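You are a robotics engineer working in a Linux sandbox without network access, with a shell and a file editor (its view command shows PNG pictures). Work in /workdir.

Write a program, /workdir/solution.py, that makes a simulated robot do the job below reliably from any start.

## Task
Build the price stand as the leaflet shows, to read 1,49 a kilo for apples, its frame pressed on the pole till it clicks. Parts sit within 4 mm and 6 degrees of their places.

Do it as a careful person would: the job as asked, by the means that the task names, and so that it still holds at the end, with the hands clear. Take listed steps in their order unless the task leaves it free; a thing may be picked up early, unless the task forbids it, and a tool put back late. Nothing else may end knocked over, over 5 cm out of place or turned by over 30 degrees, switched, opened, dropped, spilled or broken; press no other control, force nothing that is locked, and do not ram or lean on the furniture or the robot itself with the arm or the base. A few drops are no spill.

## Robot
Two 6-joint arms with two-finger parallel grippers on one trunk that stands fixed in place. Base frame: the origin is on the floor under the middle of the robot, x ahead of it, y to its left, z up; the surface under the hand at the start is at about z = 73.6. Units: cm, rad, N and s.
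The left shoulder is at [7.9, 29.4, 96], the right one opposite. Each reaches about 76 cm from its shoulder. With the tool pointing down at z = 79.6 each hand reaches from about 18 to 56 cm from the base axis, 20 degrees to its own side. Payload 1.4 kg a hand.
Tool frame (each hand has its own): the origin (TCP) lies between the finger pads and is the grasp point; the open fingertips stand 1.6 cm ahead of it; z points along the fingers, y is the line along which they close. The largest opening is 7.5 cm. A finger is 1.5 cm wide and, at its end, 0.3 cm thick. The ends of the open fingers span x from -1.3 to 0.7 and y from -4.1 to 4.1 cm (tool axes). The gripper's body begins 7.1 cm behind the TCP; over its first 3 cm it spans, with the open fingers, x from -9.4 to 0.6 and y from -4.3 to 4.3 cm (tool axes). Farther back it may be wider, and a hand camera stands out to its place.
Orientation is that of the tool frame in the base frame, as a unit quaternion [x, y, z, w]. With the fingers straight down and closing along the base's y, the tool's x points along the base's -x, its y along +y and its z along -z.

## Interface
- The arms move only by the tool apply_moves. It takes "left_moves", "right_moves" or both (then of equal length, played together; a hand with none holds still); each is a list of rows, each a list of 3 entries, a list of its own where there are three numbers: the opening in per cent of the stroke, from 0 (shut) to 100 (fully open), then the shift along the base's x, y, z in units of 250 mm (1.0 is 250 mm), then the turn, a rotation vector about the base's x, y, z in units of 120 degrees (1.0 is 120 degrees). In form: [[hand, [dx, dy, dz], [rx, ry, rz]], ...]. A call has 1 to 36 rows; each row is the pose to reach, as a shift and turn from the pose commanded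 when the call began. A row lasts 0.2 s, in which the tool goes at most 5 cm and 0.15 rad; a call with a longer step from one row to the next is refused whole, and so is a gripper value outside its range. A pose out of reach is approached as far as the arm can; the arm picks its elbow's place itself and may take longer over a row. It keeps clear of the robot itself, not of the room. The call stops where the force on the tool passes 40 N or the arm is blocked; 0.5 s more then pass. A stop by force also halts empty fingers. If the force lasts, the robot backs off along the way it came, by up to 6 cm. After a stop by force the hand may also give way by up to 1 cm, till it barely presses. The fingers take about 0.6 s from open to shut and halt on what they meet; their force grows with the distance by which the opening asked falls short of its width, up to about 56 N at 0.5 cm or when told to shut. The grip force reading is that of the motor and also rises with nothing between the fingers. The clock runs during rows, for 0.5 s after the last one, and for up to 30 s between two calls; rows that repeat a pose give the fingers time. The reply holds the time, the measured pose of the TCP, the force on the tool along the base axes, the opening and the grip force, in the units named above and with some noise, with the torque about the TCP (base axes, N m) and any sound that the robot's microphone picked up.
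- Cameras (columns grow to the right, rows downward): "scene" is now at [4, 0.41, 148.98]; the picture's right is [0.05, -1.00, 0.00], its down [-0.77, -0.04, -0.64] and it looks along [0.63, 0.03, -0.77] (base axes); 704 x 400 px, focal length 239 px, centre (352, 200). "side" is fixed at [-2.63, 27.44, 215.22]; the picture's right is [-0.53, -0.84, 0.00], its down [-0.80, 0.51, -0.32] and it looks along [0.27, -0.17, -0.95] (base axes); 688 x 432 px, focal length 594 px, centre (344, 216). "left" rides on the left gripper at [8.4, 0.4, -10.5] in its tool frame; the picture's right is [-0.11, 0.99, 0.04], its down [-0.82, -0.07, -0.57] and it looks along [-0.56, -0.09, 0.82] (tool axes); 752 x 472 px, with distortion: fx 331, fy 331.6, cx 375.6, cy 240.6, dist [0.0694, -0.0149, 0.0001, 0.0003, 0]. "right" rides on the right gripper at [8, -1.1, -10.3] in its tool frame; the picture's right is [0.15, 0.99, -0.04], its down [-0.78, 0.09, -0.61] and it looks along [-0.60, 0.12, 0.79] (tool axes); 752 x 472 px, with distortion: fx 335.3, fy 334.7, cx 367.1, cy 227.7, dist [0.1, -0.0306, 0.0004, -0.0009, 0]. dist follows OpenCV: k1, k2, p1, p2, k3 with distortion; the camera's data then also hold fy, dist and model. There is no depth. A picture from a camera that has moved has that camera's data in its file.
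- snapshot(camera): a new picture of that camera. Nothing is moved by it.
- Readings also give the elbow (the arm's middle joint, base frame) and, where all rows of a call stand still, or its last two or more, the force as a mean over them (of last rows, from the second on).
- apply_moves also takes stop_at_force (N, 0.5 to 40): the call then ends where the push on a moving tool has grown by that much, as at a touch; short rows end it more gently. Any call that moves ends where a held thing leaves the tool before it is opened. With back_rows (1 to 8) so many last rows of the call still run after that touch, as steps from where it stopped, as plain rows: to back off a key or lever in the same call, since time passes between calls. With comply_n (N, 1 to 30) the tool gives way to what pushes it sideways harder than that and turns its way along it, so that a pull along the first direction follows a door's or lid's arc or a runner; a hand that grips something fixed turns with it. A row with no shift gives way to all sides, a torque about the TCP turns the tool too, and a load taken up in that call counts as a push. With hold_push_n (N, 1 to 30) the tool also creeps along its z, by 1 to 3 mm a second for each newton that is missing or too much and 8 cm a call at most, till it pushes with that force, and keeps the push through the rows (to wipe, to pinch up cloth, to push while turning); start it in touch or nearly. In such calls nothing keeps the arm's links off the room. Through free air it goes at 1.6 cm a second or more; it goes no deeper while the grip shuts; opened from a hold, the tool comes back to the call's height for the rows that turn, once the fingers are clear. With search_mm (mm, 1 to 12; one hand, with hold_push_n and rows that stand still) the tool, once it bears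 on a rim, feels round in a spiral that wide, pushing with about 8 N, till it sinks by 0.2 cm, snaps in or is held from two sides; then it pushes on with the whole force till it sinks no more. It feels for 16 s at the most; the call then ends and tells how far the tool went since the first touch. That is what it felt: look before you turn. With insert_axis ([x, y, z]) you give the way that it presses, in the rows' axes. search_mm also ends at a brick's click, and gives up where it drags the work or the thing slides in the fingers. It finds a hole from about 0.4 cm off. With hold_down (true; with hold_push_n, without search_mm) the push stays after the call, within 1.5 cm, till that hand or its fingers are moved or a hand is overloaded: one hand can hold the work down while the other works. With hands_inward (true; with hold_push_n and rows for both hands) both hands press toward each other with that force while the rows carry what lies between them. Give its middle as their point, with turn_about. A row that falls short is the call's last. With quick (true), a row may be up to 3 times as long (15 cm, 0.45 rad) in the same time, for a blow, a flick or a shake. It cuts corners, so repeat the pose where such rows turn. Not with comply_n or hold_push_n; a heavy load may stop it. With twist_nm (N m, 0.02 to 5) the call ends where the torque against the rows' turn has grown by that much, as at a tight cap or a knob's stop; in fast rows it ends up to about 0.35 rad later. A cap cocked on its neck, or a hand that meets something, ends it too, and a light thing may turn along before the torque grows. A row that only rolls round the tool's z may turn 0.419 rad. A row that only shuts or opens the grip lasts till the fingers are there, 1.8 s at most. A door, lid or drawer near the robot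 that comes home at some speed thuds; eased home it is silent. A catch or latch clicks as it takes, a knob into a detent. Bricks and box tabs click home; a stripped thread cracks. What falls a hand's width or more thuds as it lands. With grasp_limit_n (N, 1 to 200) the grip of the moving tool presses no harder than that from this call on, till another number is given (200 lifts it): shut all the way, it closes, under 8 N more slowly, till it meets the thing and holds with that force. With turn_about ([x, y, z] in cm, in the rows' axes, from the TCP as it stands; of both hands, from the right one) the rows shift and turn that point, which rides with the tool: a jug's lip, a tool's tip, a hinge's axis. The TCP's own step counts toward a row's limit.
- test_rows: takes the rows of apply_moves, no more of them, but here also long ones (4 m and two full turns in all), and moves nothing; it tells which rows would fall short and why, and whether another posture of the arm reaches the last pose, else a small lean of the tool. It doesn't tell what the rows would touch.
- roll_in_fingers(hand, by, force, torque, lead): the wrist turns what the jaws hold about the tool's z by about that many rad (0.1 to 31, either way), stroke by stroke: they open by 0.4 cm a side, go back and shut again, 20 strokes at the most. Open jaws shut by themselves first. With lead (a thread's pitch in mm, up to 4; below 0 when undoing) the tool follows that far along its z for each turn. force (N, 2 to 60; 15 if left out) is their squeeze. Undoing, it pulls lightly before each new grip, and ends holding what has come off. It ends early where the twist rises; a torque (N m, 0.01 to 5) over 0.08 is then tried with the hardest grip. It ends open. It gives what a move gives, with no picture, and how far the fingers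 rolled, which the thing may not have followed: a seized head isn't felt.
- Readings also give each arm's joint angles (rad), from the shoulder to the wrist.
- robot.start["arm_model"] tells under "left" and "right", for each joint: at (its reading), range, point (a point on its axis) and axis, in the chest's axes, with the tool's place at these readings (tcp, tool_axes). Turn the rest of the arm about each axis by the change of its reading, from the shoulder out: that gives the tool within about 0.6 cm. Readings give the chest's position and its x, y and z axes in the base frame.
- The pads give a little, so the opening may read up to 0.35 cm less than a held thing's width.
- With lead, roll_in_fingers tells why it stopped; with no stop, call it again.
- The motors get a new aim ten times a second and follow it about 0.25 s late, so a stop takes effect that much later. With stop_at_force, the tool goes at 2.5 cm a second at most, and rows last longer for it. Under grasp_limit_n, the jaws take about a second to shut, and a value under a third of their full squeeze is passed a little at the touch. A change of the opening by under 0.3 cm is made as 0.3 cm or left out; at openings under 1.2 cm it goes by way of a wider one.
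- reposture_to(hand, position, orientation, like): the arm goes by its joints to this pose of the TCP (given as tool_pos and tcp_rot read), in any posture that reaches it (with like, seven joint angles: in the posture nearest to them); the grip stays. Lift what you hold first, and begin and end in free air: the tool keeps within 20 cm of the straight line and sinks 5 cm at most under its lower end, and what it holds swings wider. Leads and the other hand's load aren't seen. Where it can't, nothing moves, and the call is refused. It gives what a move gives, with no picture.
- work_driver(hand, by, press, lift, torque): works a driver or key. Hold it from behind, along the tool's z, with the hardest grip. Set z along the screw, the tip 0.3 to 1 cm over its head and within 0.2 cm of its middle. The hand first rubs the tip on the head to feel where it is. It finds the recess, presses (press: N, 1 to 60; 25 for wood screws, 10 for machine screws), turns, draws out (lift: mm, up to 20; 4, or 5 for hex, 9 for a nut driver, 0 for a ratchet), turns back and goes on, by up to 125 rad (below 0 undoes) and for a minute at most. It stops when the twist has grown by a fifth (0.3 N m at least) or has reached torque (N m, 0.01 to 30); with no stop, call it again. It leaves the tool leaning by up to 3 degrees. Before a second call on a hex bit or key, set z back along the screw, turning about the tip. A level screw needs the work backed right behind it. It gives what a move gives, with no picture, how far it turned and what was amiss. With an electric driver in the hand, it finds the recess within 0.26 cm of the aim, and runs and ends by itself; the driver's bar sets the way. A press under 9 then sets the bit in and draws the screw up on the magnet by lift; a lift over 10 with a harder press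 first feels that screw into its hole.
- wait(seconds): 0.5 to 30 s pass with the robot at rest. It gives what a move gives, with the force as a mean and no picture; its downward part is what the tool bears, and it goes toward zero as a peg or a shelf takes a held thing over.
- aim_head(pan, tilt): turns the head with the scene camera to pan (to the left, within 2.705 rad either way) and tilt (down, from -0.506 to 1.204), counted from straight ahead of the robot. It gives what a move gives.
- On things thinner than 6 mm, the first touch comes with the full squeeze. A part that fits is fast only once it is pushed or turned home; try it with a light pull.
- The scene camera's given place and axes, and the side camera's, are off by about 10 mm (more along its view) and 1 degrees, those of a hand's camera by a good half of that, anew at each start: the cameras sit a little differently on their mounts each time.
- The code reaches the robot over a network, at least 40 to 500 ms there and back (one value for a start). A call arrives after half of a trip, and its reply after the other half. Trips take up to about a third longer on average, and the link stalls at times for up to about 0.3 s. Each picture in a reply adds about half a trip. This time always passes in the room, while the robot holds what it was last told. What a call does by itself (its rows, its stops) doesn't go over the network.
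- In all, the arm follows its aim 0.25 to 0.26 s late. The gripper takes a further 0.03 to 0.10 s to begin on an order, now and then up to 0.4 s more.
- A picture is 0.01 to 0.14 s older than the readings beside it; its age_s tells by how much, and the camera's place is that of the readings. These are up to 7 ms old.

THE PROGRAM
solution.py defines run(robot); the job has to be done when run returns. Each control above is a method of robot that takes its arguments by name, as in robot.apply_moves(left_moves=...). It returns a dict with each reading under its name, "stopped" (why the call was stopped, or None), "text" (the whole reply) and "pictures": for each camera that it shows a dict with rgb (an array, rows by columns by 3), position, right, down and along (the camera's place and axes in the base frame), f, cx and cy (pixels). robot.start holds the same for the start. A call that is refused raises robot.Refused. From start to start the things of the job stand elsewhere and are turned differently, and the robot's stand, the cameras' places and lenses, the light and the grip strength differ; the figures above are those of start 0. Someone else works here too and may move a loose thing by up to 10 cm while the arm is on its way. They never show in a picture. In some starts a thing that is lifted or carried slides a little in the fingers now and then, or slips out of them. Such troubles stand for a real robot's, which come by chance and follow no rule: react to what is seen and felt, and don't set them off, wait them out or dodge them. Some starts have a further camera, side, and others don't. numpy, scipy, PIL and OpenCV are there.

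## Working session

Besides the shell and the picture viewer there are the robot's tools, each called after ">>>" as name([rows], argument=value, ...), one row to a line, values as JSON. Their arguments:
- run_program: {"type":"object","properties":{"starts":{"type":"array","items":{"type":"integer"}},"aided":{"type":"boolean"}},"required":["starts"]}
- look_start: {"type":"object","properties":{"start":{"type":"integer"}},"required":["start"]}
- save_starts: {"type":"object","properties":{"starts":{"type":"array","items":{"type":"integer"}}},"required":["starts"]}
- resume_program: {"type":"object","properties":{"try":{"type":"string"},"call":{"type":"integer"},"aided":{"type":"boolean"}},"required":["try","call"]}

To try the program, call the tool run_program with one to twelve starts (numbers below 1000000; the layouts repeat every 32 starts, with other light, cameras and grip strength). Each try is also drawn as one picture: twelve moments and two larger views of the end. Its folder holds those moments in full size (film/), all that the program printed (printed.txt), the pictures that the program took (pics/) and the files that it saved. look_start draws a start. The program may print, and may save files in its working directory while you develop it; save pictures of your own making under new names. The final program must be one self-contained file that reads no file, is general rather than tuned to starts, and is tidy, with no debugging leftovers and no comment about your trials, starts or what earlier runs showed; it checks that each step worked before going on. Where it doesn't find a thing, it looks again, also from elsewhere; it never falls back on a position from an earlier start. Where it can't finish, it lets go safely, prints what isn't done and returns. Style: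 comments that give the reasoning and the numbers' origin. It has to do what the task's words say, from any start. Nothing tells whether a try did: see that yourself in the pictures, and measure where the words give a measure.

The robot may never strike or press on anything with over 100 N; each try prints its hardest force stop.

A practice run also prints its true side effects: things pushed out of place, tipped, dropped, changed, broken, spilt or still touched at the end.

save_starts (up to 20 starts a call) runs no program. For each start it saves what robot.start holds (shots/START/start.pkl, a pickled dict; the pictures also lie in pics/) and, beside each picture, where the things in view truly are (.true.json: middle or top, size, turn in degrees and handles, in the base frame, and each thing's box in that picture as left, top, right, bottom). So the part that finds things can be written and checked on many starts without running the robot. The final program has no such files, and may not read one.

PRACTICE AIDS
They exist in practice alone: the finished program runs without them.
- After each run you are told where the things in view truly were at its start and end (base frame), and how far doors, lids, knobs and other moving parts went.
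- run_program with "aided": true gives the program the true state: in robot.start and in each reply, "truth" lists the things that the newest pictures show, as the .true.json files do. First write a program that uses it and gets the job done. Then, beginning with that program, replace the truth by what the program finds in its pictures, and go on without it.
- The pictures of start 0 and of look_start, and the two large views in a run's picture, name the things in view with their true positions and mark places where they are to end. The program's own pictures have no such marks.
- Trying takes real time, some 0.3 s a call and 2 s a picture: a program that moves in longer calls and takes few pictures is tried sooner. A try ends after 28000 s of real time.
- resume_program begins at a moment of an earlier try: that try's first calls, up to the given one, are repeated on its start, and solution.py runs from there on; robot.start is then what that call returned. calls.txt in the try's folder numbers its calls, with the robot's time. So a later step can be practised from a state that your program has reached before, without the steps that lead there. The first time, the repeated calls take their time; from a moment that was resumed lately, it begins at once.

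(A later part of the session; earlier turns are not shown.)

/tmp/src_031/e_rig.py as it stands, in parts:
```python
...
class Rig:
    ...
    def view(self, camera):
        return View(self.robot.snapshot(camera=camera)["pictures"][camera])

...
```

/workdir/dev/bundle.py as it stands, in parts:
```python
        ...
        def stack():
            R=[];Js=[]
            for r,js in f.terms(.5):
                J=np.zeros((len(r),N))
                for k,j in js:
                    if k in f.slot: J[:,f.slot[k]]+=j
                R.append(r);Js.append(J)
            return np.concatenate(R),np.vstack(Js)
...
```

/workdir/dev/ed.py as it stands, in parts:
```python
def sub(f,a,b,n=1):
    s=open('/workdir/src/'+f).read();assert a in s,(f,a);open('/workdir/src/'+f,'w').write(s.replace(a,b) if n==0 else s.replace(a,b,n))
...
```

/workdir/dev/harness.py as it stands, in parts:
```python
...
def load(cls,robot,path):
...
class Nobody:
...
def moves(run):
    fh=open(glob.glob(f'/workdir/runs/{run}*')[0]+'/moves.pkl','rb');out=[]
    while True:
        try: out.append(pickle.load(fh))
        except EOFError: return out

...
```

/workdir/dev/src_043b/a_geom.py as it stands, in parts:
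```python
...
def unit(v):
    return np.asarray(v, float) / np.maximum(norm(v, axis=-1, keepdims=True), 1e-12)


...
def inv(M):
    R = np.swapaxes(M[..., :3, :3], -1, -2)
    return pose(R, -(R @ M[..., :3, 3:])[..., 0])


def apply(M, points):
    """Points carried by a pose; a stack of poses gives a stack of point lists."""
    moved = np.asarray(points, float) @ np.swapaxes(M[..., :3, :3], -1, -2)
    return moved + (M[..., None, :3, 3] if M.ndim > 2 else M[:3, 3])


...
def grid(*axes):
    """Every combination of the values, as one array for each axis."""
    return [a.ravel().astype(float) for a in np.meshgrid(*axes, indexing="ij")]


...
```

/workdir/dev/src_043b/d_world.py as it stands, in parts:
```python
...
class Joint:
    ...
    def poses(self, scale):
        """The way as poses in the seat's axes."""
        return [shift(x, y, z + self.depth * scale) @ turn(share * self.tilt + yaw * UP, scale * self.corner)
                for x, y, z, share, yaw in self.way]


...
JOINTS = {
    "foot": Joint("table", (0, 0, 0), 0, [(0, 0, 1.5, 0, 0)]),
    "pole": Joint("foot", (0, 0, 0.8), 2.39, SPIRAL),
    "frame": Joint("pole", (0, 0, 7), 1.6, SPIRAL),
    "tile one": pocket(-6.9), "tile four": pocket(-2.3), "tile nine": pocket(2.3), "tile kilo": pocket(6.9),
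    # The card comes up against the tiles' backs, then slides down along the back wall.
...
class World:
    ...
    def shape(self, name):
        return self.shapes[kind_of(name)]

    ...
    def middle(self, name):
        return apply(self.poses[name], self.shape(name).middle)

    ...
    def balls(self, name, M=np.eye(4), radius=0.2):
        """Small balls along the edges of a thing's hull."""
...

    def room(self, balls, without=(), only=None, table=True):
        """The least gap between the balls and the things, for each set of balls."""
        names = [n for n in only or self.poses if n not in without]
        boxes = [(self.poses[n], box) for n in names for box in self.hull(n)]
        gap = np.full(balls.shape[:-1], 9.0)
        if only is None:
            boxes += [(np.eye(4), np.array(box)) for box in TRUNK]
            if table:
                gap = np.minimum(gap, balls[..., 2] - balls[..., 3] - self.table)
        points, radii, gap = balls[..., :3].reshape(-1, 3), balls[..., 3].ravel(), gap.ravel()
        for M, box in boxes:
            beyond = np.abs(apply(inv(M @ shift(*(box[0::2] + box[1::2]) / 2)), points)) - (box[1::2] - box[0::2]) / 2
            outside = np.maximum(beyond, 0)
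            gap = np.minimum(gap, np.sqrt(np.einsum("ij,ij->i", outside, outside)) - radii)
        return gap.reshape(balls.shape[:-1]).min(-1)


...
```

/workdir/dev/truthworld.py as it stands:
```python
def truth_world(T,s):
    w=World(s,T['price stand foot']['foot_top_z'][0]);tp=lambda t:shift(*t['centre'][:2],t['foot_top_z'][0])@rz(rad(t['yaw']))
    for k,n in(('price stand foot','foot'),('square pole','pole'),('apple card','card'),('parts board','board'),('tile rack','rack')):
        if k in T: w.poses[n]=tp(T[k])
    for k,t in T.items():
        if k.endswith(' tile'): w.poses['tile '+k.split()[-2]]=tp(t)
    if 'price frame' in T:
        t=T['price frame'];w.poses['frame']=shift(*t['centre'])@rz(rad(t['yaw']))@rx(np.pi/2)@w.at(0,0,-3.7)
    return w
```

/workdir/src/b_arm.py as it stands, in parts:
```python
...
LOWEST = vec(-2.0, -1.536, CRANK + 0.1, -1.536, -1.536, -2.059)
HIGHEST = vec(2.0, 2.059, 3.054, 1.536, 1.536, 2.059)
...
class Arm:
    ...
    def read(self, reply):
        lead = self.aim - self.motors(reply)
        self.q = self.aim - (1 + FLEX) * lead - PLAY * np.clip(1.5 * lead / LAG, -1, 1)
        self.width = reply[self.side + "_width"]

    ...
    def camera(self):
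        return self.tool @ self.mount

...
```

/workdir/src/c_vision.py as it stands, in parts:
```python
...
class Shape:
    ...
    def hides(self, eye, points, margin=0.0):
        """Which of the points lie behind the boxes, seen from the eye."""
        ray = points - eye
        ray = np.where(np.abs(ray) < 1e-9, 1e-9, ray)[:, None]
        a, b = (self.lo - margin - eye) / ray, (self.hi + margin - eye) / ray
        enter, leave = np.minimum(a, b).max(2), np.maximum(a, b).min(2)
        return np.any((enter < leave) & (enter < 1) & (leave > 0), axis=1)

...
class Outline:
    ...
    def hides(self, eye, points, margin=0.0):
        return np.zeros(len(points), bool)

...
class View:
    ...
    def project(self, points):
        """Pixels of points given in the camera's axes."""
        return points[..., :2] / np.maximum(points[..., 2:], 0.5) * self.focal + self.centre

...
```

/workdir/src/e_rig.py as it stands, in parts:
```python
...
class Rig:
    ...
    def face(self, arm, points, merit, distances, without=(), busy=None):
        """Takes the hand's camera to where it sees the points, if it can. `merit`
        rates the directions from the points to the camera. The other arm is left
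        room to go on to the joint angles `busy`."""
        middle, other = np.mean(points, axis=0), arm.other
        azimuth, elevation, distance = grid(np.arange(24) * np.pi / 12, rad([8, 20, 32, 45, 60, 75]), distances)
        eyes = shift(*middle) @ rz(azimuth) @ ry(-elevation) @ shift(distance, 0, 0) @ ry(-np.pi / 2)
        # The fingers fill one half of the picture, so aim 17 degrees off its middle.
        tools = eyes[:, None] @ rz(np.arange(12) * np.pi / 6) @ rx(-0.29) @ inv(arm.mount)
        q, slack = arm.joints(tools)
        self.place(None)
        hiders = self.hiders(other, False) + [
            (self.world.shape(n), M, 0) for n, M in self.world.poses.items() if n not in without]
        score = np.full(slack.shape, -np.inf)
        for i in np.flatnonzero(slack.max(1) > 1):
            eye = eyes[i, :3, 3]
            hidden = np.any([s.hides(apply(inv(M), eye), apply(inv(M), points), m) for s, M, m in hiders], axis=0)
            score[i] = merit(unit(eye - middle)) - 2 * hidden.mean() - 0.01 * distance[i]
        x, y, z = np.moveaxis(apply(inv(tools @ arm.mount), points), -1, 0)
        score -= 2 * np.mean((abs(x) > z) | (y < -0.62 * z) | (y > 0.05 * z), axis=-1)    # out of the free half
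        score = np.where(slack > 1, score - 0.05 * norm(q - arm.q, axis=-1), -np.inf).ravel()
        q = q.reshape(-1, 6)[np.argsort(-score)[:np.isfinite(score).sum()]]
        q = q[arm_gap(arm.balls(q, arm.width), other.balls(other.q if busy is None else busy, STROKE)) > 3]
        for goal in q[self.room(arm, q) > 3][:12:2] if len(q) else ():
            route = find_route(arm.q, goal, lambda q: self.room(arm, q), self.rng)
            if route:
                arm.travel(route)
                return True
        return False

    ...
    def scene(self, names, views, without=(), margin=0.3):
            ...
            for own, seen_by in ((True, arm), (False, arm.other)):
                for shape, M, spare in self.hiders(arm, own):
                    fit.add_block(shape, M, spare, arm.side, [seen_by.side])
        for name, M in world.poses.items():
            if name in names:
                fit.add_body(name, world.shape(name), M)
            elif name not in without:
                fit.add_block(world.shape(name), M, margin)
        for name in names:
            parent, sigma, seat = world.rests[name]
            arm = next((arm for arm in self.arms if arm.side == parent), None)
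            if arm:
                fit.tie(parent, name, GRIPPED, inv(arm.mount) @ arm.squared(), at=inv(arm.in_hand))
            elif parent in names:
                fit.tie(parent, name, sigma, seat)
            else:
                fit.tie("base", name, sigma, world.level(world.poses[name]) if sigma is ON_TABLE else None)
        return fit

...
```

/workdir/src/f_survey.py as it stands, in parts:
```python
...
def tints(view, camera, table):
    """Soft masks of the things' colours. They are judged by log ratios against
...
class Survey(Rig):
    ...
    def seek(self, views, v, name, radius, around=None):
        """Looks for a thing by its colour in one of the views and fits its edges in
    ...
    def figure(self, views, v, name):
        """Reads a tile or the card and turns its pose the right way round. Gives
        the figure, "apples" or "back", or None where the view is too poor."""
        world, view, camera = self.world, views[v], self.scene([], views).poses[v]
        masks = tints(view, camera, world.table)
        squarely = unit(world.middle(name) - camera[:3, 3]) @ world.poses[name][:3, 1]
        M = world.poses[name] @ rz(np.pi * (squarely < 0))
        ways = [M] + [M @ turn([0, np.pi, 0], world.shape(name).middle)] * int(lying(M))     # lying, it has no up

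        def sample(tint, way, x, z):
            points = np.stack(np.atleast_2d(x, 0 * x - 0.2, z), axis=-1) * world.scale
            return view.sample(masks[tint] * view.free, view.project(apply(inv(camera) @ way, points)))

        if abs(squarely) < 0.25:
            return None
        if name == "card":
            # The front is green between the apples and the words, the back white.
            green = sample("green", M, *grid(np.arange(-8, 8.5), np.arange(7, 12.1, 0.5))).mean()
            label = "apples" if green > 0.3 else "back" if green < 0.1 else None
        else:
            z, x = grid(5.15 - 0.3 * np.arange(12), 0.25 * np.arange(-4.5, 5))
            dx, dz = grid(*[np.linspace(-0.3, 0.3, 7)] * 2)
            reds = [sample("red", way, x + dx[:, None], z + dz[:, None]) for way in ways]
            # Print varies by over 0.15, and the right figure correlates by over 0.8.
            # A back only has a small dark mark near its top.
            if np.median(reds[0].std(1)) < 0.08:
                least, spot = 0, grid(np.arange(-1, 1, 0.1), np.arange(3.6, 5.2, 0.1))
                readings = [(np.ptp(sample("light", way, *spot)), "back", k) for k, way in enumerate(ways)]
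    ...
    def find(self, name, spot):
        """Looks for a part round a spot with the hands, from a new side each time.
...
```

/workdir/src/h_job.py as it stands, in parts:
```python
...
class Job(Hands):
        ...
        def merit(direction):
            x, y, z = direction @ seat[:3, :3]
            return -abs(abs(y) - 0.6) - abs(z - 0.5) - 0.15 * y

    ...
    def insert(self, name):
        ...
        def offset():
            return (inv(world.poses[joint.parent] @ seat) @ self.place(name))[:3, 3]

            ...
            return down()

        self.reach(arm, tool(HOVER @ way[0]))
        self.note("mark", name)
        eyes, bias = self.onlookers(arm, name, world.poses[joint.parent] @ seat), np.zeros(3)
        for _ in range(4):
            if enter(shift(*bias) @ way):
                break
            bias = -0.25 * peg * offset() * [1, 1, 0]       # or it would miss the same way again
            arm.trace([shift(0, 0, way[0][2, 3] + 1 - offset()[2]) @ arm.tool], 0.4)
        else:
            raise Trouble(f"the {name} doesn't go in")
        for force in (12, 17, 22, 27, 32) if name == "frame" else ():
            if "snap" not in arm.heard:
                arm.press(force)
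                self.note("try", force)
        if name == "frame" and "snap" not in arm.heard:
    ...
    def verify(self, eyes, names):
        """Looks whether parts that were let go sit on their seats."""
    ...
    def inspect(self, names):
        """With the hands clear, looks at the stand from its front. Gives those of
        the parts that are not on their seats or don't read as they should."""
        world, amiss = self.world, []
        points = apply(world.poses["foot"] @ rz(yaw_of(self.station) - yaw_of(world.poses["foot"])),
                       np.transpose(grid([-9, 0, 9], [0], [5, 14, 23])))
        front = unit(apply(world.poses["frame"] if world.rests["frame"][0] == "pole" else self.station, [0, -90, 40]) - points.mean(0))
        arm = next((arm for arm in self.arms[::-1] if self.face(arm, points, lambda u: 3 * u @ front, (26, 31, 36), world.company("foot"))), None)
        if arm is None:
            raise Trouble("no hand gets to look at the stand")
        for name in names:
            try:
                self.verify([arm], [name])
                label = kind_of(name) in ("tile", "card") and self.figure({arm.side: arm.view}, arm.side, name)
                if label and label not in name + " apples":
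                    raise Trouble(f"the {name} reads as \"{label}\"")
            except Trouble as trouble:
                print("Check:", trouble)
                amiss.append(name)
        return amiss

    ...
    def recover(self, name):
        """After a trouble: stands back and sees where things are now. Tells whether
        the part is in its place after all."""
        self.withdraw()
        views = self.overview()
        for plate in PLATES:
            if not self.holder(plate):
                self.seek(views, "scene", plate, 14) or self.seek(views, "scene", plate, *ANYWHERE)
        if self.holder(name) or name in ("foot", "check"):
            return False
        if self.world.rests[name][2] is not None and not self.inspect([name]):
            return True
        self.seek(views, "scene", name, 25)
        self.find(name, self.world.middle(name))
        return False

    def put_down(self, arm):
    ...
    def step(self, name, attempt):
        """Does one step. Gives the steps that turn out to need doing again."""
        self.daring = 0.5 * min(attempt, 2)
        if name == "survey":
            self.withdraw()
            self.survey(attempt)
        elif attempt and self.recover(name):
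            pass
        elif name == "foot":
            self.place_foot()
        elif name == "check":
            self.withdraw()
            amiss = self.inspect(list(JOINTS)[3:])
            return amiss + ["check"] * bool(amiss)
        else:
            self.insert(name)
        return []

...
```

View /workdir/pics/m.png

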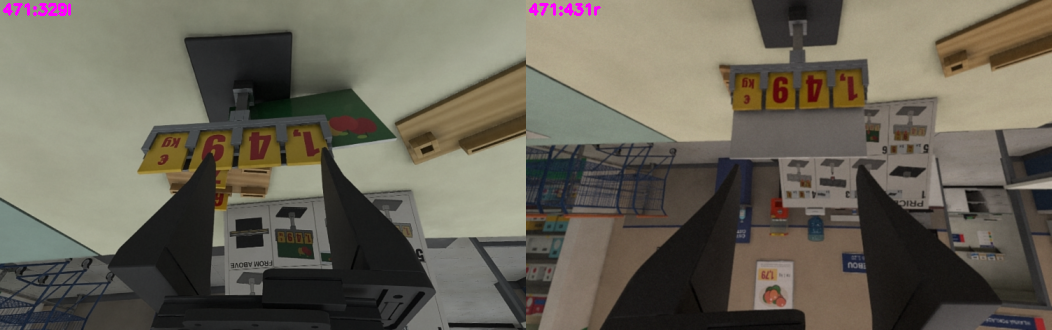

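```bash
cd /workdir && cat > /tmp/e.py <<'EOF'
exec(open('/workdir/dev/ed.py').read())
sub('d_world.py','''    def room(self, balls, without=(), only=None, table=True):
''','''    def hidden(self, eye, points, without, more=()):
        """Which of the points the things, or more (shape, pose, margin), hide from an eye."""
        hiders = [*more] + [(self.shape(n), M, 0) for n, M in self.poses.items() if n not in without]
        return np.any([points[:, 2] < self.table - 1] + [
            shape.hides(apply(inv(M), eye), apply(inv(M), points), margin) for shape, M, margin in hiders], axis=0)

    def room(self, balls, without=(), only=None):
''')
sub('d_world.py','''            if table:
                gap = np.minimum(gap, balls[..., 2] - balls[..., 3] - self.table)
''','''            gap = np.minimum(gap, balls[..., 2] - balls[..., 3] - self.table)
''')
sub('d_world.py','''        return np.any([points[:, 2] < self.table - 1] + [
            shape.hides(apply(inv(M), eye), apply(inv(M), points), margin) for shape, M, margin in hiders], axis=0)
''','''        return np.any([shape.hides(apply(inv(M), eye), apply(inv(M), points), m) for shape, M, m in hiders], axis=0)
''')
sub('e_rig.py','''        hiders = self.hiders(other, False) + [
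            (self.world.shape(n), M, 0) for n, M in self.world.poses.items() if n not in without]
        score = np.full(slack.shape, -np.inf)
''','''        hiders, score = self.hiders(other, False), np.full(slack.shape, -np.inf)
''')
sub('e_rig.py','''            hidden = np.any([s.hides(apply(inv(M), eye), apply(inv(M), points), m) for s, M, m in hiders], axis=0)
            score[i] = merit(unit(eye - middle)) - 2 * hidden.mean() - 0.01 * distance[i]
''','''            score[i] = merit(unit(eye - middle)) - 2 * self.world.hidden(eye, points, without, hiders).mean() - 0.01 * distance[i]
''')
sub('f_survey.py','''        def sample(tint, way, x, z):
            points = np.stack(np.atleast_2d(x, 0 * x - 0.2, z), axis=-1) * world.scale
            return view.sample(masks[tint] * view.free, view.project(apply(inv(camera) @ way, points)))
''','''        def on_face(way, x, z):
            return apply(way, np.stack(np.atleast_2d(x, 0 * x - 0.2, z), axis=-1) * world.scale)

        def sample(tint, way, x, z):
            return view.sample(masks.get(tint, 1) * view.free, view.project(apply(inv(camera), on_face(way, x, z))))
''')
sub('f_survey.py','''            green = sample("green", M, *grid(np.arange(-8, 8.5), np.arange(7, 12.1, 0.5))).mean()
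            label = "apples" if green > 0.3 else "back" if green < 0.1 else None
''','''            strip = grid(np.arange(-8, 8.5), np.arange(7, 12.1, 0.5))
            shows = np.mean(sample("any", M, *strip) * ~world.hidden(camera[:3, 3], on_face(M, *strip)[0], [name]))
            green = sample("green", M, *strip).mean() / max(shows, 0.4)
            label = "apples" if green > 0.3 else "back" if green < 0.1 and shows > 0.4 else None
''')
sub('h_job.py','''        the parts that are not on their seats or don't read as they should."""
        world, amiss = self.world, []
''','''        the parts that are not on their seats or don't read as they should, the
        latter with their reading."""
        world, amiss = self.world, {}
''')
sub('h_job.py','''        for name in names:
            try:
                self.verify([arm], [name])
''','''        for name in names:
            label = None
            try:
                self.verify([arm], [name])
''')
sub('h_job.py','amiss.append(name)','amiss[name] = label')
sub('h_job.py','''        if self.world.rests[name][2] is not None and not self.inspect([name]):
            return True
        self.seek(views, "scene", name, 25)
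        self.find(name, self.world.middle(name))
        return False
''','''        amiss = {name: None} if self.world.rests[name][2] is None else self.inspect([name])
        if amiss and amiss[name] != "back":
            self.seek(views, "scene", name, 25)
            self.find(name, self.world.middle(name))
        return not amiss
''')
sub('h_job.py','''            amiss = self.inspect(list(JOINTS)[3:])
''','''            amiss = list(self.inspect(list(JOINTS)[3:]))
''')
EOF
python3 /tmp/e.py; grep -n "def apply" -A6 src/a_geom.py; sed -n '444,448p' runs/049_start471/calls.txt | cut -c1-400; ls runs/049_start471 | grep -v "^k" | head -30
```

```text
71:def apply(M, points):
72-    """Points carried by a pose; a stack of poses gives a stack of point lists."""
73-    moved = np.asarray(points, float) @ np.swapaxes(M[..., :3, :3], -1, -2)
74-    return moved + (M[..., None, :3, 3] if M.ndim > 2 else M[:3, 3])
75-
76-
77-def twist(M):
444 1042.6 s aim_head
445 1042.7 s snapshot
446 1051.8 s apply_moves
447 1057.4 s apply_moves
448 1058.5 s aim_head
calls.txt
film
film.png
log.txt
looks.pkl
moves.pkl
pics
printed.txt
solution.py
state_before_card.pkl
state_before_check.pkl
state_before_foot.pkl
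state_before_four.pkl
state_before_frame.pkl
state_before_kilo.pkl
state_before_nine.pkl
state_before_one.pkl
state_before_pole.pkl
state_before_survey.pkl
state_card.pkl
state_end.pkl
state_four.pkl
state_frame.pkl
state_kilo.pkl
state_nine.pkl
state_one.pkl
state_pole.pkl
```

```bash
cd /workdir && sed -n 1,94p src/b_arm.py; cat > /tmp/t.py <<'EOF'
exec(open('/workdir/dev/replay.py').read())
g=load(Job,Nobody(),'/workdir/runs/049_start471/state_before_card.pkl')
print(g.left.q,g.left.aim,g.right.q,LOWEST,HIGHEST)
for m in moves('049_start471')[-8:]: print(m[0],m[1],m[2],m[3][-1],m[4])
EOF
python3 /tmp/t.py
```

```text
# ------------------------------------------------------------------ the arms
# Link lengths and joint ranges are those of robot.start["arm_model"], counted
# from the upright arm: base turn, shoulder, elbow, wrist pitch, yaw and roll.

SHOULDER = {"left": vec(6, 30, 96), "right": vec(6, -30, 96)}
UPPER, FORE, CRANK = 26.4, np.hypot(6, 24.5), np.arctan2(6, 24.5)
WRIST, TCP = 7.4, vec(4.4, 0, 16.63)
LOWEST = vec(-2.0, -1.536, CRANK + 0.1, -1.536, -1.536, -2.059)
HIGHEST = vec(2.0, 2.059, 3.054, 1.536, 1.536, 2.059)
STROKE = 7.5
DOWN = ry(np.pi)
# Each joint is a spring with dry friction: it rests about LAG short of its aim,
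# and cannot step less than STICK. SPRING is its stiffness in N cm per rad.
LAG = vec(0.01, 0.031, 0.021, 0.025, 0.021, 0.016)
STICK = 0.004
SPRING = vec(8000, 8000, 8000, 1000, 1000, 1000)
# The readings are the motors'. By the cameras, a link trails its motor by FLEX of
# the motor's own lag, and by PLAY where gravity doesn't take the backlash up.
FLEX, PLAY = 0.07, vec(0.0025, 0, 0, 0.001, 0.0015, 0.0015)
# What the readings may be off by, at the tool; measured against the cameras.
READING = vec(0.6, 0.6, 0.6, 0.04, 0.04, 0.04)
# Most of that stems from fixed offsets, about this large, of the six joints, the
# tool and the arm's foot. SCATTER is the rest, which changes with the posture.
OFFSETS = np.r_[0.01, 0.01, 0.01, 0.02, 0.02, 0.02, READING / 4, 0.4, 0.4, 0.4]
SCATTER = vec(0.3, 0.3, 0.3, 0.008, 0.008, 0.008)


class Trouble(Exception):
    """A step did not work; the text tells why."""


def links(side, q):
    """Poses of upper arm, forearm, wrist link and tool."""
    a, b, c, d, e, f = np.moveaxis(q, -1, 0)
    upper = shift(*SHOULDER[side]) @ rz(a) @ shift(2, 0, 0) @ ry(b)
    fore = upper @ shift(0, 0, UPPER) @ ry(c)
    wrist = fore @ shift(-6, 0, 24.5) @ ry(d)
    return upper, fore, wrist, wrist @ shift(0, 0, WRIST) @ rx(e) @ rz(f) @ shift(*TCP)


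def forward(side, q):
    return links(side, q)[3]


def inverse(side, M, offsets=0):
    """Joint angles for a tool pose, and their slack: how far they stay from the
    joints' ends and from the stretched arm, in cm of the tool's way."""
    x, y, z = np.moveaxis(M[..., :3, 3] - M[..., :3, :3] @ TCP - SHOULDER[side], -1, 0)
    a = np.arctan2(y, x)
    N = rz(-a) @ M
    pitch = np.arctan2(N[..., 0, 2], N[..., 2, 2]) % (2 * np.pi)
    out, up = np.hypot(x, y) - 2 - WRIST * np.sin(pitch), z - WRIST * np.cos(pitch)
    bend = np.arccos(np.clip((out ** 2 + up ** 2 - UPPER ** 2 - FORE ** 2) / (2 * UPPER * FORE), -1, 1))
    b = np.arctan2(out, up) - np.arctan2(FORE * np.sin(bend), UPPER + FORE * np.cos(bend))
    q = np.stack([a, b, bend + CRANK, pitch - b - bend - CRANK, -np.arcsin(np.clip(N[..., 1, 2], -1, 1)),
                  np.arctan2(N[..., 1, 0], N[..., 1, 1])], axis=-1) - offsets
    room = 20 * (np.minimum(q - LOWEST, HIGHEST - q) - LAG)
    room[..., 2] = np.minimum(UPPER + FORE - 0.15 - np.hypot(out, up), 20 * (HIGHEST[2] - q[..., 2]))
    return q, room.min(-1)


def friction(q):
    """The shoulder's friction grows with the arm's leverage on it."""
    return vec(1, 0.65 + 0.63 * max(np.sin(q[1]), -0.2), 1, 1, 1, 1)


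def finger_corners(width):
    """One finger as two convex pieces, measured in the hand camera's pictures:
    x, thickness behind the pad and z in the tool's axes."""
    waist = [[0.76, 0, -1.4], [0.76, 0.62, -1.4], [-2.9, 0, -1.4], [-2.9, 0.4, -1.4]]
    tip = [[x, y, 1.57] for x in (-0.55, 0.55) for y in (0, 0.28)] + [[-1.8, 0, 0.15], [-1.8, 0.3, 0.15]]
    root = [[0.92, 2.1, -5.1], [0.8, 2.4, -7], [0.8, 0, -7], [-6.6, 0, -7], [-6.6, 1.5, -7]]
    return [np.array(piece + waist) + [0, width / 2, 0] for piece in (tip, root)]


# Balls (x, y, z, radius) that cover the links, sized from the head camera's
# pictures with up to 1 cm to spare. A finger's y counts from its pad.
LINK_BALLS = [[[0, 0, 13, 5], [0, 0, 20, 5.5]],
              [[-2, 0, 0, 7.5], [-6, 0, 7, 5.5], [-6, 0, 13, 5], [-6, 0, 19, 5]],
              [[0, 0, 0, 5.5], [0, 0, WRIST, 5], [-4.3, 0, WRIST, 5.2]]]
BODY_BALLS = [[-4.4, 0, -13, 4.5]] + [[x, y, -9.6, 3.2] for x in (-1.8, -7) for y in (-2, 2)]
FINGER_BALLS = [[0.3, 0.1, 1.35, 0.27], [-0.35, 0.1, 1.35, 0.27], [0.3, 0.15, 0.5, 0.35], [-1.1, 0.1, 0.5, 0.35],
                [0.3, 0.25, -0.6, 0.4], [-0.9, 0.2, -0.6, 0.4], [-2, 0.2, -0.6, 0.4],
                [0.3, 0.45, -2, 0.55], [-1.2, 0.4, -2, 0.55], [-2.7, 0.4, -2, 0.55],
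                [0, 0.8, -3.6, 0.85], [-1.7, 0.7, -3.6, 0.85], [-3.5, 0.6, -3.6, 0.85],
                [-0.4, 1.3, -5.7, 1.3], [-2.8, 1.2, -5.7, 1.3], [-5, 1.1, -5.7, 1.3],
                [-0.8, 1.2, -8, 1.7], [-4.2, 1.2, -8, 1.7], [-7.5, 1.2, -8, 1.7]]


def placed(M, balls):
    balls = np.asarray(balls, float)
    centres = apply(M, balls[:, :3])
    return np.concatenate([centres, np.broadcast_to(balls[:, 3:], centres.shape[:-1] + (1,))], axis=-1)

[-0.72  0.31  1.53  1.13 -0.25 -0.84] [-0.77  0.37  1.53  1.11 -0.09 -0.88] [-0.85  0.    1.6   1.2   0.   -0.  ] [-2.   -1.54  0.34 -1.54 -1.54 -2.06] [2.   2.06 3.05 1.54 1.54 2.06]
436 left [-0.52  0.15  1.47  1.27  0.09 -1.09] [-1.16  0.45  1.52  1.42 -0.53  1.92] [-1.17  0.44  1.52  1.42 -0.53  1.92]
438 left [-1.17  0.44  1.52  1.42 -0.53  1.92] [-0.65  0.02  1.62  1.19  0.19  1.79] [-0.65  0.03  1.62  1.18  0.19  1.8 ]
440 left [-0.65  0.03  1.62  1.18  0.19  1.8 ] [-0.98  0.46  1.54  1.03 -0.09  0.52] [-0.99  0.47  1.53  0.99 -0.19  0.54]
442 left [-0.99  0.47  1.53  0.99 -0.19  0.54] [-1.02  0.43  1.4   1.17 -0.19  0.51] [-1.01  0.43  1.4   1.14 -0.21  0.51]
443 left [-1.01  0.43  1.4   1.14 -0.21  0.51] [0.85 0.   1.6  1.2  0.   0.  ] [ 0.85 -0.    1.6   1.21 -0.   -0.  ]
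447 left [-0.72  0.3   1.54  1.13 -0.26 -0.84] [0.85 0.   1.6  1.2  0.   0.  ] [0.85 0.   1.6  1.19 0.   0.01]
451 left [-0.72  0.31  1.53  1.13 -0.25 -0.84] [0.85 0.   1.6  1.2  0.   0.  ] [ 0.85  0.    1.6   1.2   0.   -0.  ]
455 left [-0.74  0.36  1.5   1.13 -0.18 -1.14] [0.85 0.   1.6  1.2  0.   0.  ] [ 0.85  0.01  1.59  1.2  -0.    0.01]
```

```bash
cd /workdir && cat > /tmp/e.py <<'EOF'
exec(open('/workdir/dev/ed.py').read())
sub('f_survey.py','masks.get(tint, 1) * view.free','masks[tint] * view.free')
sub('f_survey.py','''        masks = tints(view, camera, world.table)
        squarely''','''        masks = {"any": 1, **tints(view, camera, world.table)}
        squarely''')
EOF
python3 /tmp/e.py; (timeout 500 python3 dev/sv6.py 462 471 466 > /tmp/f1.txt 2>&1 & timeout 500 python3 dev/sv6.py 479 474 470 > /tmp/f2.txt 2>&1; wait); grep -h "^4\|Error\|File" /tmp/f1.txt /tmp/f2.txt | cut -c1-200; cat dev/spiral.py; python3 dev/spiral.py 049 | cut -c1-220
```

```text
462 scale 1.004 ok apples nine seven one kilo six four
471 scale 0.993 ok apples nine seven one kilo six four
466 scale 0.983 ok apples nine seven one kilo six four
479 scale 1.011 ok apples nine seven one kilo six four
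474 scale 1.005 ok apples nine seven one kilo six four
470 scale 1.007 ok apples nine seven one kilo six four
# spiral insertions: skid, outcome
exec(open('/workdir/dev/replay.py').read())
for d in sorted(sum((glob.glob(f'runs/{r}*') for r in sys.argv[1:]),[])):
    S=states(d[5:]);n=0;cur=None;rows={}
    for l in open(d+'/log.txt'):
        m=re.search(r'look\[(\d+)\] (\S+)',l)
        if m: n=int(m[1])-len(m[2].split('+'))
        if l.startswith('====='): cur=l.split()[1]
        if l.startswith('try') and '[' in l and cur in('pole','frame'):
            g=load(Job,Nobody(),S[n][1]);a=g.holder(cur);o=np.array(l.split('[')[1].strip(']\n').split(),float)
            if cur not in rows: rows[cur]=[f'{a.side[0]} skid{np.round(a.skid()[:2],1)} up{a.tool[2,2]:.1f}']
            rows[cur].append('ok' if abs(o[0])<.4 and abs(o[1])<.3 and o[2]<-.45 else str(np.round(o,1)))
    for k,r in rows.items():
        if r[1:]!=['ok'] or os.environ.get('ALL'): print(d[5:].replace('_start','/'),k,re.sub(' +',' ',' '.join(r)))
049/469 frame r skid[0.7 0.9] up-0.9 [-0.7 0.7 0.1] [-0.3 0.5 0.1] [-0.5 0.6 0.1] [-0.3 0.4 0.1] [-0.2 0.4 0. ] [-0.5 0.5 0.1] ok
049/470 frame r skid[0.2 0.8] up-0.9 [-0.6 -0.1 0.1] [-0.5 -0. 0.1] ok
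049/471 frame r skid[0.4 0.6] up-0.9 [-0.1 0.6 0. ] ok
049/474 frame r skid[0.6 0.6] up-1.0 [-0.8 0. 0.1] ok
```

```bash
cd /workdir && awk '/checkpoint frame/,/===== tile one/' runs/049_start470/log.txt | sed -E 's/ +/ /g; s/foot:.*frame:/f:/; s/doubt[^S]*//' | cut -c1-230 | head -40; ALL=1 python3 dev/spiral.py 043 044 046 049 | grep frame | cut -c1-110 | sed 's/frame //' | paste - - 
```

```text
== checkpoint frame at call 106
 mv[107] l travel 43.2 miss [-0.05 -0.37 0.44] q [ -7 -14 1 -19 -2 -1] F [1.0, -0.3, 1.0]
 look[109] r+l S[0.65] f:0.64/0.69 dr[-0.08 0.13 -0.07 -0.06 -0.17 0.61] dl[ 0.29 -0.09 -0.08 -0.1 -0.39 0.4 ] d_frame[ 0.18 0.1 0.04 -0.46 -0.75 -0.45] d_pole[-0.07 -0.05 0.04 -0.34 -0.03 -0.08]
off [-0. -0.02 4.99 -0.54 -0.18 -0.42]
 mv[110] r trace 2.7 miss [0.06 0.06 0.06] q [-1 -1 1 -5 -2 0] F [1.0, -0.1, 0.2]
 look[112] r+l S[0.65] f:0.64/0.67 dr[-0.04 0.02 0.1 -0.02 -0.03 -0.28] dl[ 0. -0. -0.01 0.06 0.06 0.05] d_frame[ 0.02 0.02 -0.13 0.02 -0.18 0.15] d_pole[ 0.04 0.02 0. -0.17 -0.26 -0.09]
off [-0.08 0.12 2.25 0.53 -0.15 0.21]
 mv[113] r settle 0.1 miss [-0.14 -0.13 -0.05] q [ 1 -1 1 8 3 1] F [-0.5, -0.8, -0.1] w2.11
 mv[114] r settle 0.2 miss [0.07 0.05 0.02] q [-1 0 1 -5 -2 1] F [-0.8, 0.6, 0.4] w2.11
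 mv[115] r settle 0.1 miss [-0.12 -0.1 -0.05] q [ 0 -2 4 2 0 0] F [3.5, 2.3, -0.3] w2.11
 mv[116] r settle 0.1 miss [0.04 0.05 0. ] q [ 0 -1 2 -5 0 1] F [-0.1, 1.1, 0.4] w2.11
 mv[120] r trace 1.8 miss [-0.34 0.41 1.32] q [ -1 -24 2 0 -40 -7] F [-1.7, -3.3, 4.8]
 look[122] r+l S[0.66] f:0.65/0.69 dr[-0.03 0.02 0.01 -0.07 -0.06 0.19] dl[ 0.01 0. -0.01 -0.1 -0.06 0.01] d_frame[ 0.02 0.04 -0. 0.22 0.05 -0.15] d_pole[-0.04 -0.06 -0. 1. -0.35 0.12]
off [-0.56 -0.14 1.86 1.25 3.61 0.39]
try 2 [-0.56 -0.14 0.12]
 mv[123] r trace 1.5 miss [0.03 0.15 0.23] q [ 2 -2 -5 0 0 5] F [0.3, -0.7, 0.3]
 look[125] r+l S[0.67] f:0.67/0.66 dr[-0.03 0.01 -0.09 0.03 -0. -0.12] dl[ 0.01 0.03 -0.01 0.02 0. -0.05] d_frame[0.06 0.01 0.1 0.06 0.02 0.1 ] d_pole[ 0.02 -0.01 -0. -0.93 0.5 -0. ]
off [-0.78 0.09 3.66 1.07 2.84 0.37]
 mv[126] r trace 1.5 miss [0.01 0.06 0.13] q [ 0 -1 -3 2 -3 1] F [-2.5, -3.3, 0.2]
 look[128] r+l S[0.65] f:0.65/0.66 dr[-0.01 0.04 0.05 0.08 -0.24 0.06] dl[ 0.01 -0.01 -0.01 0.03 -0.02 0.04] d_frame[ 0.01 0.04 -0.06 -0.08 -0.2 -0.01] d_pole[-0.01 0.02 0. -0.21 -0.18 -0.01]
off [ 0.02 0.07 2.39 0.13 -0.22 -0.01]
 mv[129] r settle 0.1 miss [0.01 0.04 0.03] q [-1 3 -5 4 -5 -1] F [-0.2, -0.9, 0.3] w2.11
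 mv[133] r trace 1.8 miss [-0.27 0.51 1.37] q [ 1 -23 -2 -1 -37 -1] F [-0.6, -2.9, 4.7]
 look[135] r+l S[0.66] f:0.66/0.69 dr[ 0. -0.01 0.04 -0.15 0.18 0.09] dl[ 0. -0. 0.01 -0.02 -0.05 -0.02] d_frame[-0.02 0.01 -0.04 0.18 0.03 -0.18] d_pole[-0.03 -0.01 -0. 1.15 -0.53 -0.02]
off [-0.54 -0.03 1.86 1.51 3.67 0.28]
try 2 [-0.54 -0.03 0.13]
 mv[136] r trace 1.5 miss [0.09 0.07 0.06] q [ 1 -1 -1 -3 2 5] F [0.2, 0.4, -0.3]
 look[138] r+l S[0.67] f:0.67/0.67 dr[ 0.01 -0.04 -0.06 0.02 0.1 -0.12] dl[-0.01 0.02 0.02 0.01 -0.01 -0.03] d_frame[-0. -0.02 0.08 0.14 0.13 0.22] d_pole[-0.01 0.01 -0. -0.9 0.79 0.09]
off [-0.72 0.19 3.48 1.05 2.87 0.17]
 mv[139] r trace 1.3 miss [ 0.17 -0.04 -0.03] q [-3 3 -3 0 1 -1] F [-3.3, -2.0, 0.2]
 look[141] r+l S[0.64] f:0.64/0.65 dr[ 0. 0.03 0.03 0.01 -0.17 -0.02] dl[ 0.01 -0. 0. 0.05 0.01 0.02] d_frame[ 0.01 0.01 -0.04 -0.15 -0.22 -0.02] d_pole[ 0.03 0.02 0. -0.24 -0.26 0.04]
off [ 0.2 0.14 2.26 0.16 -0.51 -0.19]
 mv[142] r settle 0.1 miss [-0.11 0.08 0.06] q [ 2 -1 1 -1 -4 3] F [-0.7, 0.1, 0.0] w2.11
 mv[143] r settle 0.1 miss [-0.01 0.03 0.04] q [-1 1 -2 1 -4 -2] F [0.2, -0.2, 0.0] w2.11
 mv[147] r trace 1.8 miss [-0.01 0.08 0.16] q [-1 -2 1 -3 -7 -3] F [0.5, 0.3, 0.0]
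 look[149] r+l S[0.63] f:0.63/0.63 dr[ 0.02 -0.01 0.04 -0.06 0.1 0.06] dl[-0. -0.01 0.01 0.01 -0.03 0.01] d_frame[-0.07 0.01 -0.02 0.24 0.32 -0.06] d_pole[-0.02 0.03 -0. 0.44 0.26 -0.07]
off [-0.02 0.08 0.68 0.21 1.2 0.2 ]
try 2 [-0.02 0.08 -1.06]
 mv[150] r trace 1.1 miss [0.02 0.03 0.63] q [ -1 -11 -8 15 -4 3] F [-0.1, -1.6, 4.7]
 [151] apply_moves: NOTE ['heard: snap']
043/320 r skid[-0.1 0.5] up-1.0 ok	043/330 r skid[0.2 0.7] up-1.0 [-0.7 0.3 0. ] ok [-0.6 0.2 0. ] ok ok
043/331 r skid[-0.1 0.5] up-1.0 ok	043/332 r skid[0.4 0.5] up-1.0 ok
043/335 r skid[-0.1 0.7] up-1.0 ok	043/339 r skid[0.7 0.2] up-1.0 ok
043/341 r skid[0.6 0.3] up-1.0 ok	043/344 r skid[0.2 0.7] up-1.0 ok ok
043/347 r skid[0.2 0.7] up-1.0 ok	043/350 r skid[0.3 0.7] up-0.9 ok
044/390 l skid[ 0.9 -0.5] up-0.9 ok	044/391 r skid[0.4 0.6] up-1.0 ok
044/394 r skid[0.2 0.5] up-1.0 ok	044/396 r skid[0.3 0.5] up-1.0 [ 0. 0.3 -0.1] ok
044/399 r skid[-0.4 0.5] up-1.0 ok	044/400 r skid[0.4 0.5] up-1.0 ok
044/401 r skid[0.6 0.6] up-0.9 ok	044/403 r skid[0.8 0.3] up-1.0 ok
044/404 r skid[0.2 0.6] up-1.0 ok	044/409 r skid[0.4 0.7] up-1.0 [-0.5 0.6 0.1] ok
044/411 r skid[-0.1 0.5] up-1.0 ok	046/416 r skid[0. 0.6] up-1.0 ok
046/417 r skid[ 0.8 -0. ] up-0.9 ok	046/418 r skid[0.1 0.7] up-1.0 ok
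046/419 r skid[-0.2 0.7] up-1.0 ok	046/420 r skid[0.4 0.4] up-1.0 ok
046/421 r skid[0.8 1. ] up-0.9 ok	046/424 r skid[0.7 0.2] up-0.9 ok ok ok
046/425 r skid[0.8 0.7] up-0.9 ok	046/426 r skid[0.6 0.6] up-0.9 ok
046/431 r skid[0. 0.6] up-1.0 ok	046/433 r skid[0.6 0.2] up-0.9 [-0.2 0.9 0.1] [-0.5 1.3 0. ] [-0.5 1.3 0. ] [-0.4 1.3 0.1] ok
046/436 r skid[0.2 0.5] up-1.0 ok	049/459 r skid[-0.1 0.4] up-1.0 ok
049/461 r skid[0.4 0.6] up-1.0 ok	049/466 r skid[0.3 0.1] up-1.0 ok
049/469 r skid[0.7 0.9] up-0.9 [-0.7 0.7 0.1] [-0.3 0.5 0.1] [-0.5 0.6 0.1] [-0.3 0.4 0.1] [-0.2 0.4 0. 	049/470 r skid[0.2 0.8] up-0.9 [-0.6 -0.1 0.1] [-0.5 -0. 0.1] ok
049/471 r skid[0.4 0.6] up-0.9 [-0.1 0.6 0. ] ok	049/472 r skid[0.5 0.7] up-0.9 ok
049/474 r skid[0.6 0.6] up-1.0 [-0.8 0. 0.1] ok	049/476 r skid[-0.1 0.7] up-0.9 ok
049/477 r skid[0.1 0.8] up-1.0 ok	049/479 r skid[0.4 0.8] up-1.0 ok
```

```bash
cd /workdir && cat dev/build.sh dev/x_go.py dev/sum.sh; dev/build.sh; python3 -c "import ast;ast.parse(open('solution.py').read())"; wc solution.py
```

```text
#!/bin/bash
# build.sh [harness]: solution.py = sources (+ a development harness)
cd /workdir; cat src/*.py $@ > solution.py; python3 -m py_compile solution.py && wc -l solution.py
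def run(robot):
    import re
    best=None
    for path in sorted(glob.glob('/workdir/runs/'+open('/workdir/dev/resume.txt').read().strip()+'*/looks.pkl')):
        for n,r in states(path.split('/')[-2]).items():
            d=pickle.loads(r[1])[1]
            e=max(np.abs(a.motors(robot.start)-a.q).max() for a in d['arms'])
            if best is None or e<best[0]: best=(e,path,r)
    g=load(Job,robot,best[2][1]);print(best[:2],best[2][0])
    for a in g.arms: a.reset(robot.start)
    w=g.world;todo=[n for n in list(JOINTS)[1:] if w.rests[n][2] is None][:1]
    for k in range(3):
        try: g.note('=====',todo[0]);g.step(todo[0],k);break
        except Trouble as t: print('Trouble with the x:',t)
    print('calls',g.robot.n)
#!/bin/bash
cd /workdir; date
for d in runs/$1*; do echo -n "${d#runs/}: "; grep -E "^(=====|height|try|station|Trouble|\w+Error|Not done)|NOTE|calls" $d/log.txt | sed -E 's/^try 2 \[.* -[12]\.[0-9]* *\]$//; s/^height -?0(\.[01][0-9]*)?$//; s/^try 12$//; s/.*NOTE \[.heard: snap.\]//; s/apply_moves: NOTE//; s/===== (tile )?(..).*/|\2/; s/Trouble with the [a-z ]*:/!/; s/ +/ /g' | grep -v '^$' | grep -v "\['stops so far: [0-9]*'\]" | cut -c1-130 | tr '\n' ' '; echo; done
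2287 solution.py
  2287  16050 123912 solution.py
```

>>> run_program(starts=[480,481])

```text
start 480: the program ran to its end; ended at 980 s after 349 calls; force stops 0; side effects: none; picture: runs/050_start480/film.png
truly, at the start (base frame, cm): price stand foot middle [42.3, 10.0, 75.1], turned -28.0 degrees; square pole middle [40.8, 26.0, 78.7], turned -90.0 degrees; figure one tile middle [43.0, -27.5, 77.4], turned -76.0 degrees; figure four tile middle [50.2, -25.8, 77.4], turned -76.0 degrees; figure nine tile middle [39.7, -14.1, 77.4], turned -76.0 degrees; kilo tile middle [48.1, -11.6, 77.4], turned -85.0 degrees; apple card middle [44.3, 40.0, 80.6], turned -87.0 degrees; price frame middle [35.9, 45.5, 75.6], turned -48.0 degrees; figure seven tile middle [41.3, -20.8, 77.4], turned -76.0 degrees; figure six tile middle [48.6, -19.0, 77.4], turned -76.0 degrees; tile rack middle [45.0, -19.9, 74.9], turned -76.0 degrees; parts board middle [40.2, 36.9, 75.2], turned -87.0 degrees; leaflet middle [66.5, 15.3, 86.9], turned -84.0 degrees
truly, at the end (base frame, cm): price stand foot middle [27.0, 2.3, 75.1], turned 116.0 degrees; square pole middle [27.0, 2.3, 78.5], turned -154.0 degrees; figure one tile middle [23.6, 8.0, 86.6], turned -64.0 degrees; figure four tile middle [25.6, 4.1, 86.6], turned -64.0 degrees; figure nine tile middle [27.5, 0.2, 86.6], turned -64.0 degrees; kilo tile middle [29.5, -3.9, 86.6], turned -64.0 degrees; apple card middle [27.3, 2.4, 89.8], turned -64.0 degrees; price frame middle [27.0, 2.3, 84.7], turned -64.0 degrees; parts board middle [40.2, 37.0, 75.2], turned -87.0 degrees; figure seven tile middle [41.4, -20.8, 77.4], turned -76.0 degrees
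Trouble with the foot: the left arm was stopped (stopped in row 36 (left hand): the held thing left the tool; the commanded pose is now the measured one)
Trouble with the frame: the left arm didn't get where it was sent
The price stand is built.

start 481: the program ran to its end; ended at 811 s after 325 calls; force stops 0; side effects: none; picture: runs/050_start481/film.png
truly, at the start (base frame, cm): price stand foot middle [41.2, -0.3, 75.6], turned -21.0 degrees; square pole middle [50.9, 9.6, 79.3], turned -167.0 degrees; figure one tile middle [44.2, -22.6, 77.9], turned -99.0 degrees; figure four tile middle [49.5, -37.9, 77.9], turned -99.0 degrees; figure nine tile middle [52.8, -24.6, 77.9], turned 79.0 degrees; kilo tile middle [41.9, -36.7, 77.9], turned 81.0 degrees; apple card middle [54.3, 24.1, 81.2], turned -86.0 degrees; price frame middle [40.2, 25.8, 75.8], turned -130.0 degrees; figure seven tile middle [43.1, -29.6, 77.9], turned -99.0 degrees; figure six tile middle [50.7, -30.9, 77.9], turned -99.0 degrees; tile rack middle [46.9, -30.2, 75.4], turned -99.0 degrees; parts board middle [50.1, 20.8, 75.7], turned -86.0 degrees; leaflet middle [72.5, -7.7, 87.3], turned -95.0 degrees
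truly, at the end (base frame, cm): price stand foot middle [34.0, -8.1, 75.6], turned -44.0 degrees; square pole middle [34.0, -8.1, 79.1], turned 136.0 degrees; figure one tile middle [28.8, -3.8, 87.5], turned -44.0 degrees; figure four tile middle [31.9, -6.9, 87.5], turned -44.0 degrees; figure nine tile middle [35.3, -10.1, 87.5], turned -44.0 degrees; kilo tile middle [38.6, -13.3, 87.5], turned -44.0 degrees; apple card middle [34.3, -7.9, 90.8], turned -44.0 degrees; price frame middle [34.0, -8.1, 85.5], turned -44.0 degrees; figure seven tile middle [41.2, -29.9, 77.9], turned -94.0 degrees; figure six tile middle [49.1, -30.5, 77.9], turned -94.0 degrees; tile rack middle [45.3, -30.2, 75.4], turned -94.0 degrees
The price stand is built.
```

```bash
cd /workdir && cat > /tmp/e.py <<'EOF'
exec(open('/workdir/dev/ed.py').read())
sub('h_job.py','bias = -0.25 * peg * offset() * [1, 1, 0]       #','bias -= 0.25 * peg * offset() * [1, 1, 0]       #')
EOF
python3 /tmp/e.py; dev/build.sh dev/harness.py dev/quiet.py
```

```text
2410 solution.py
```

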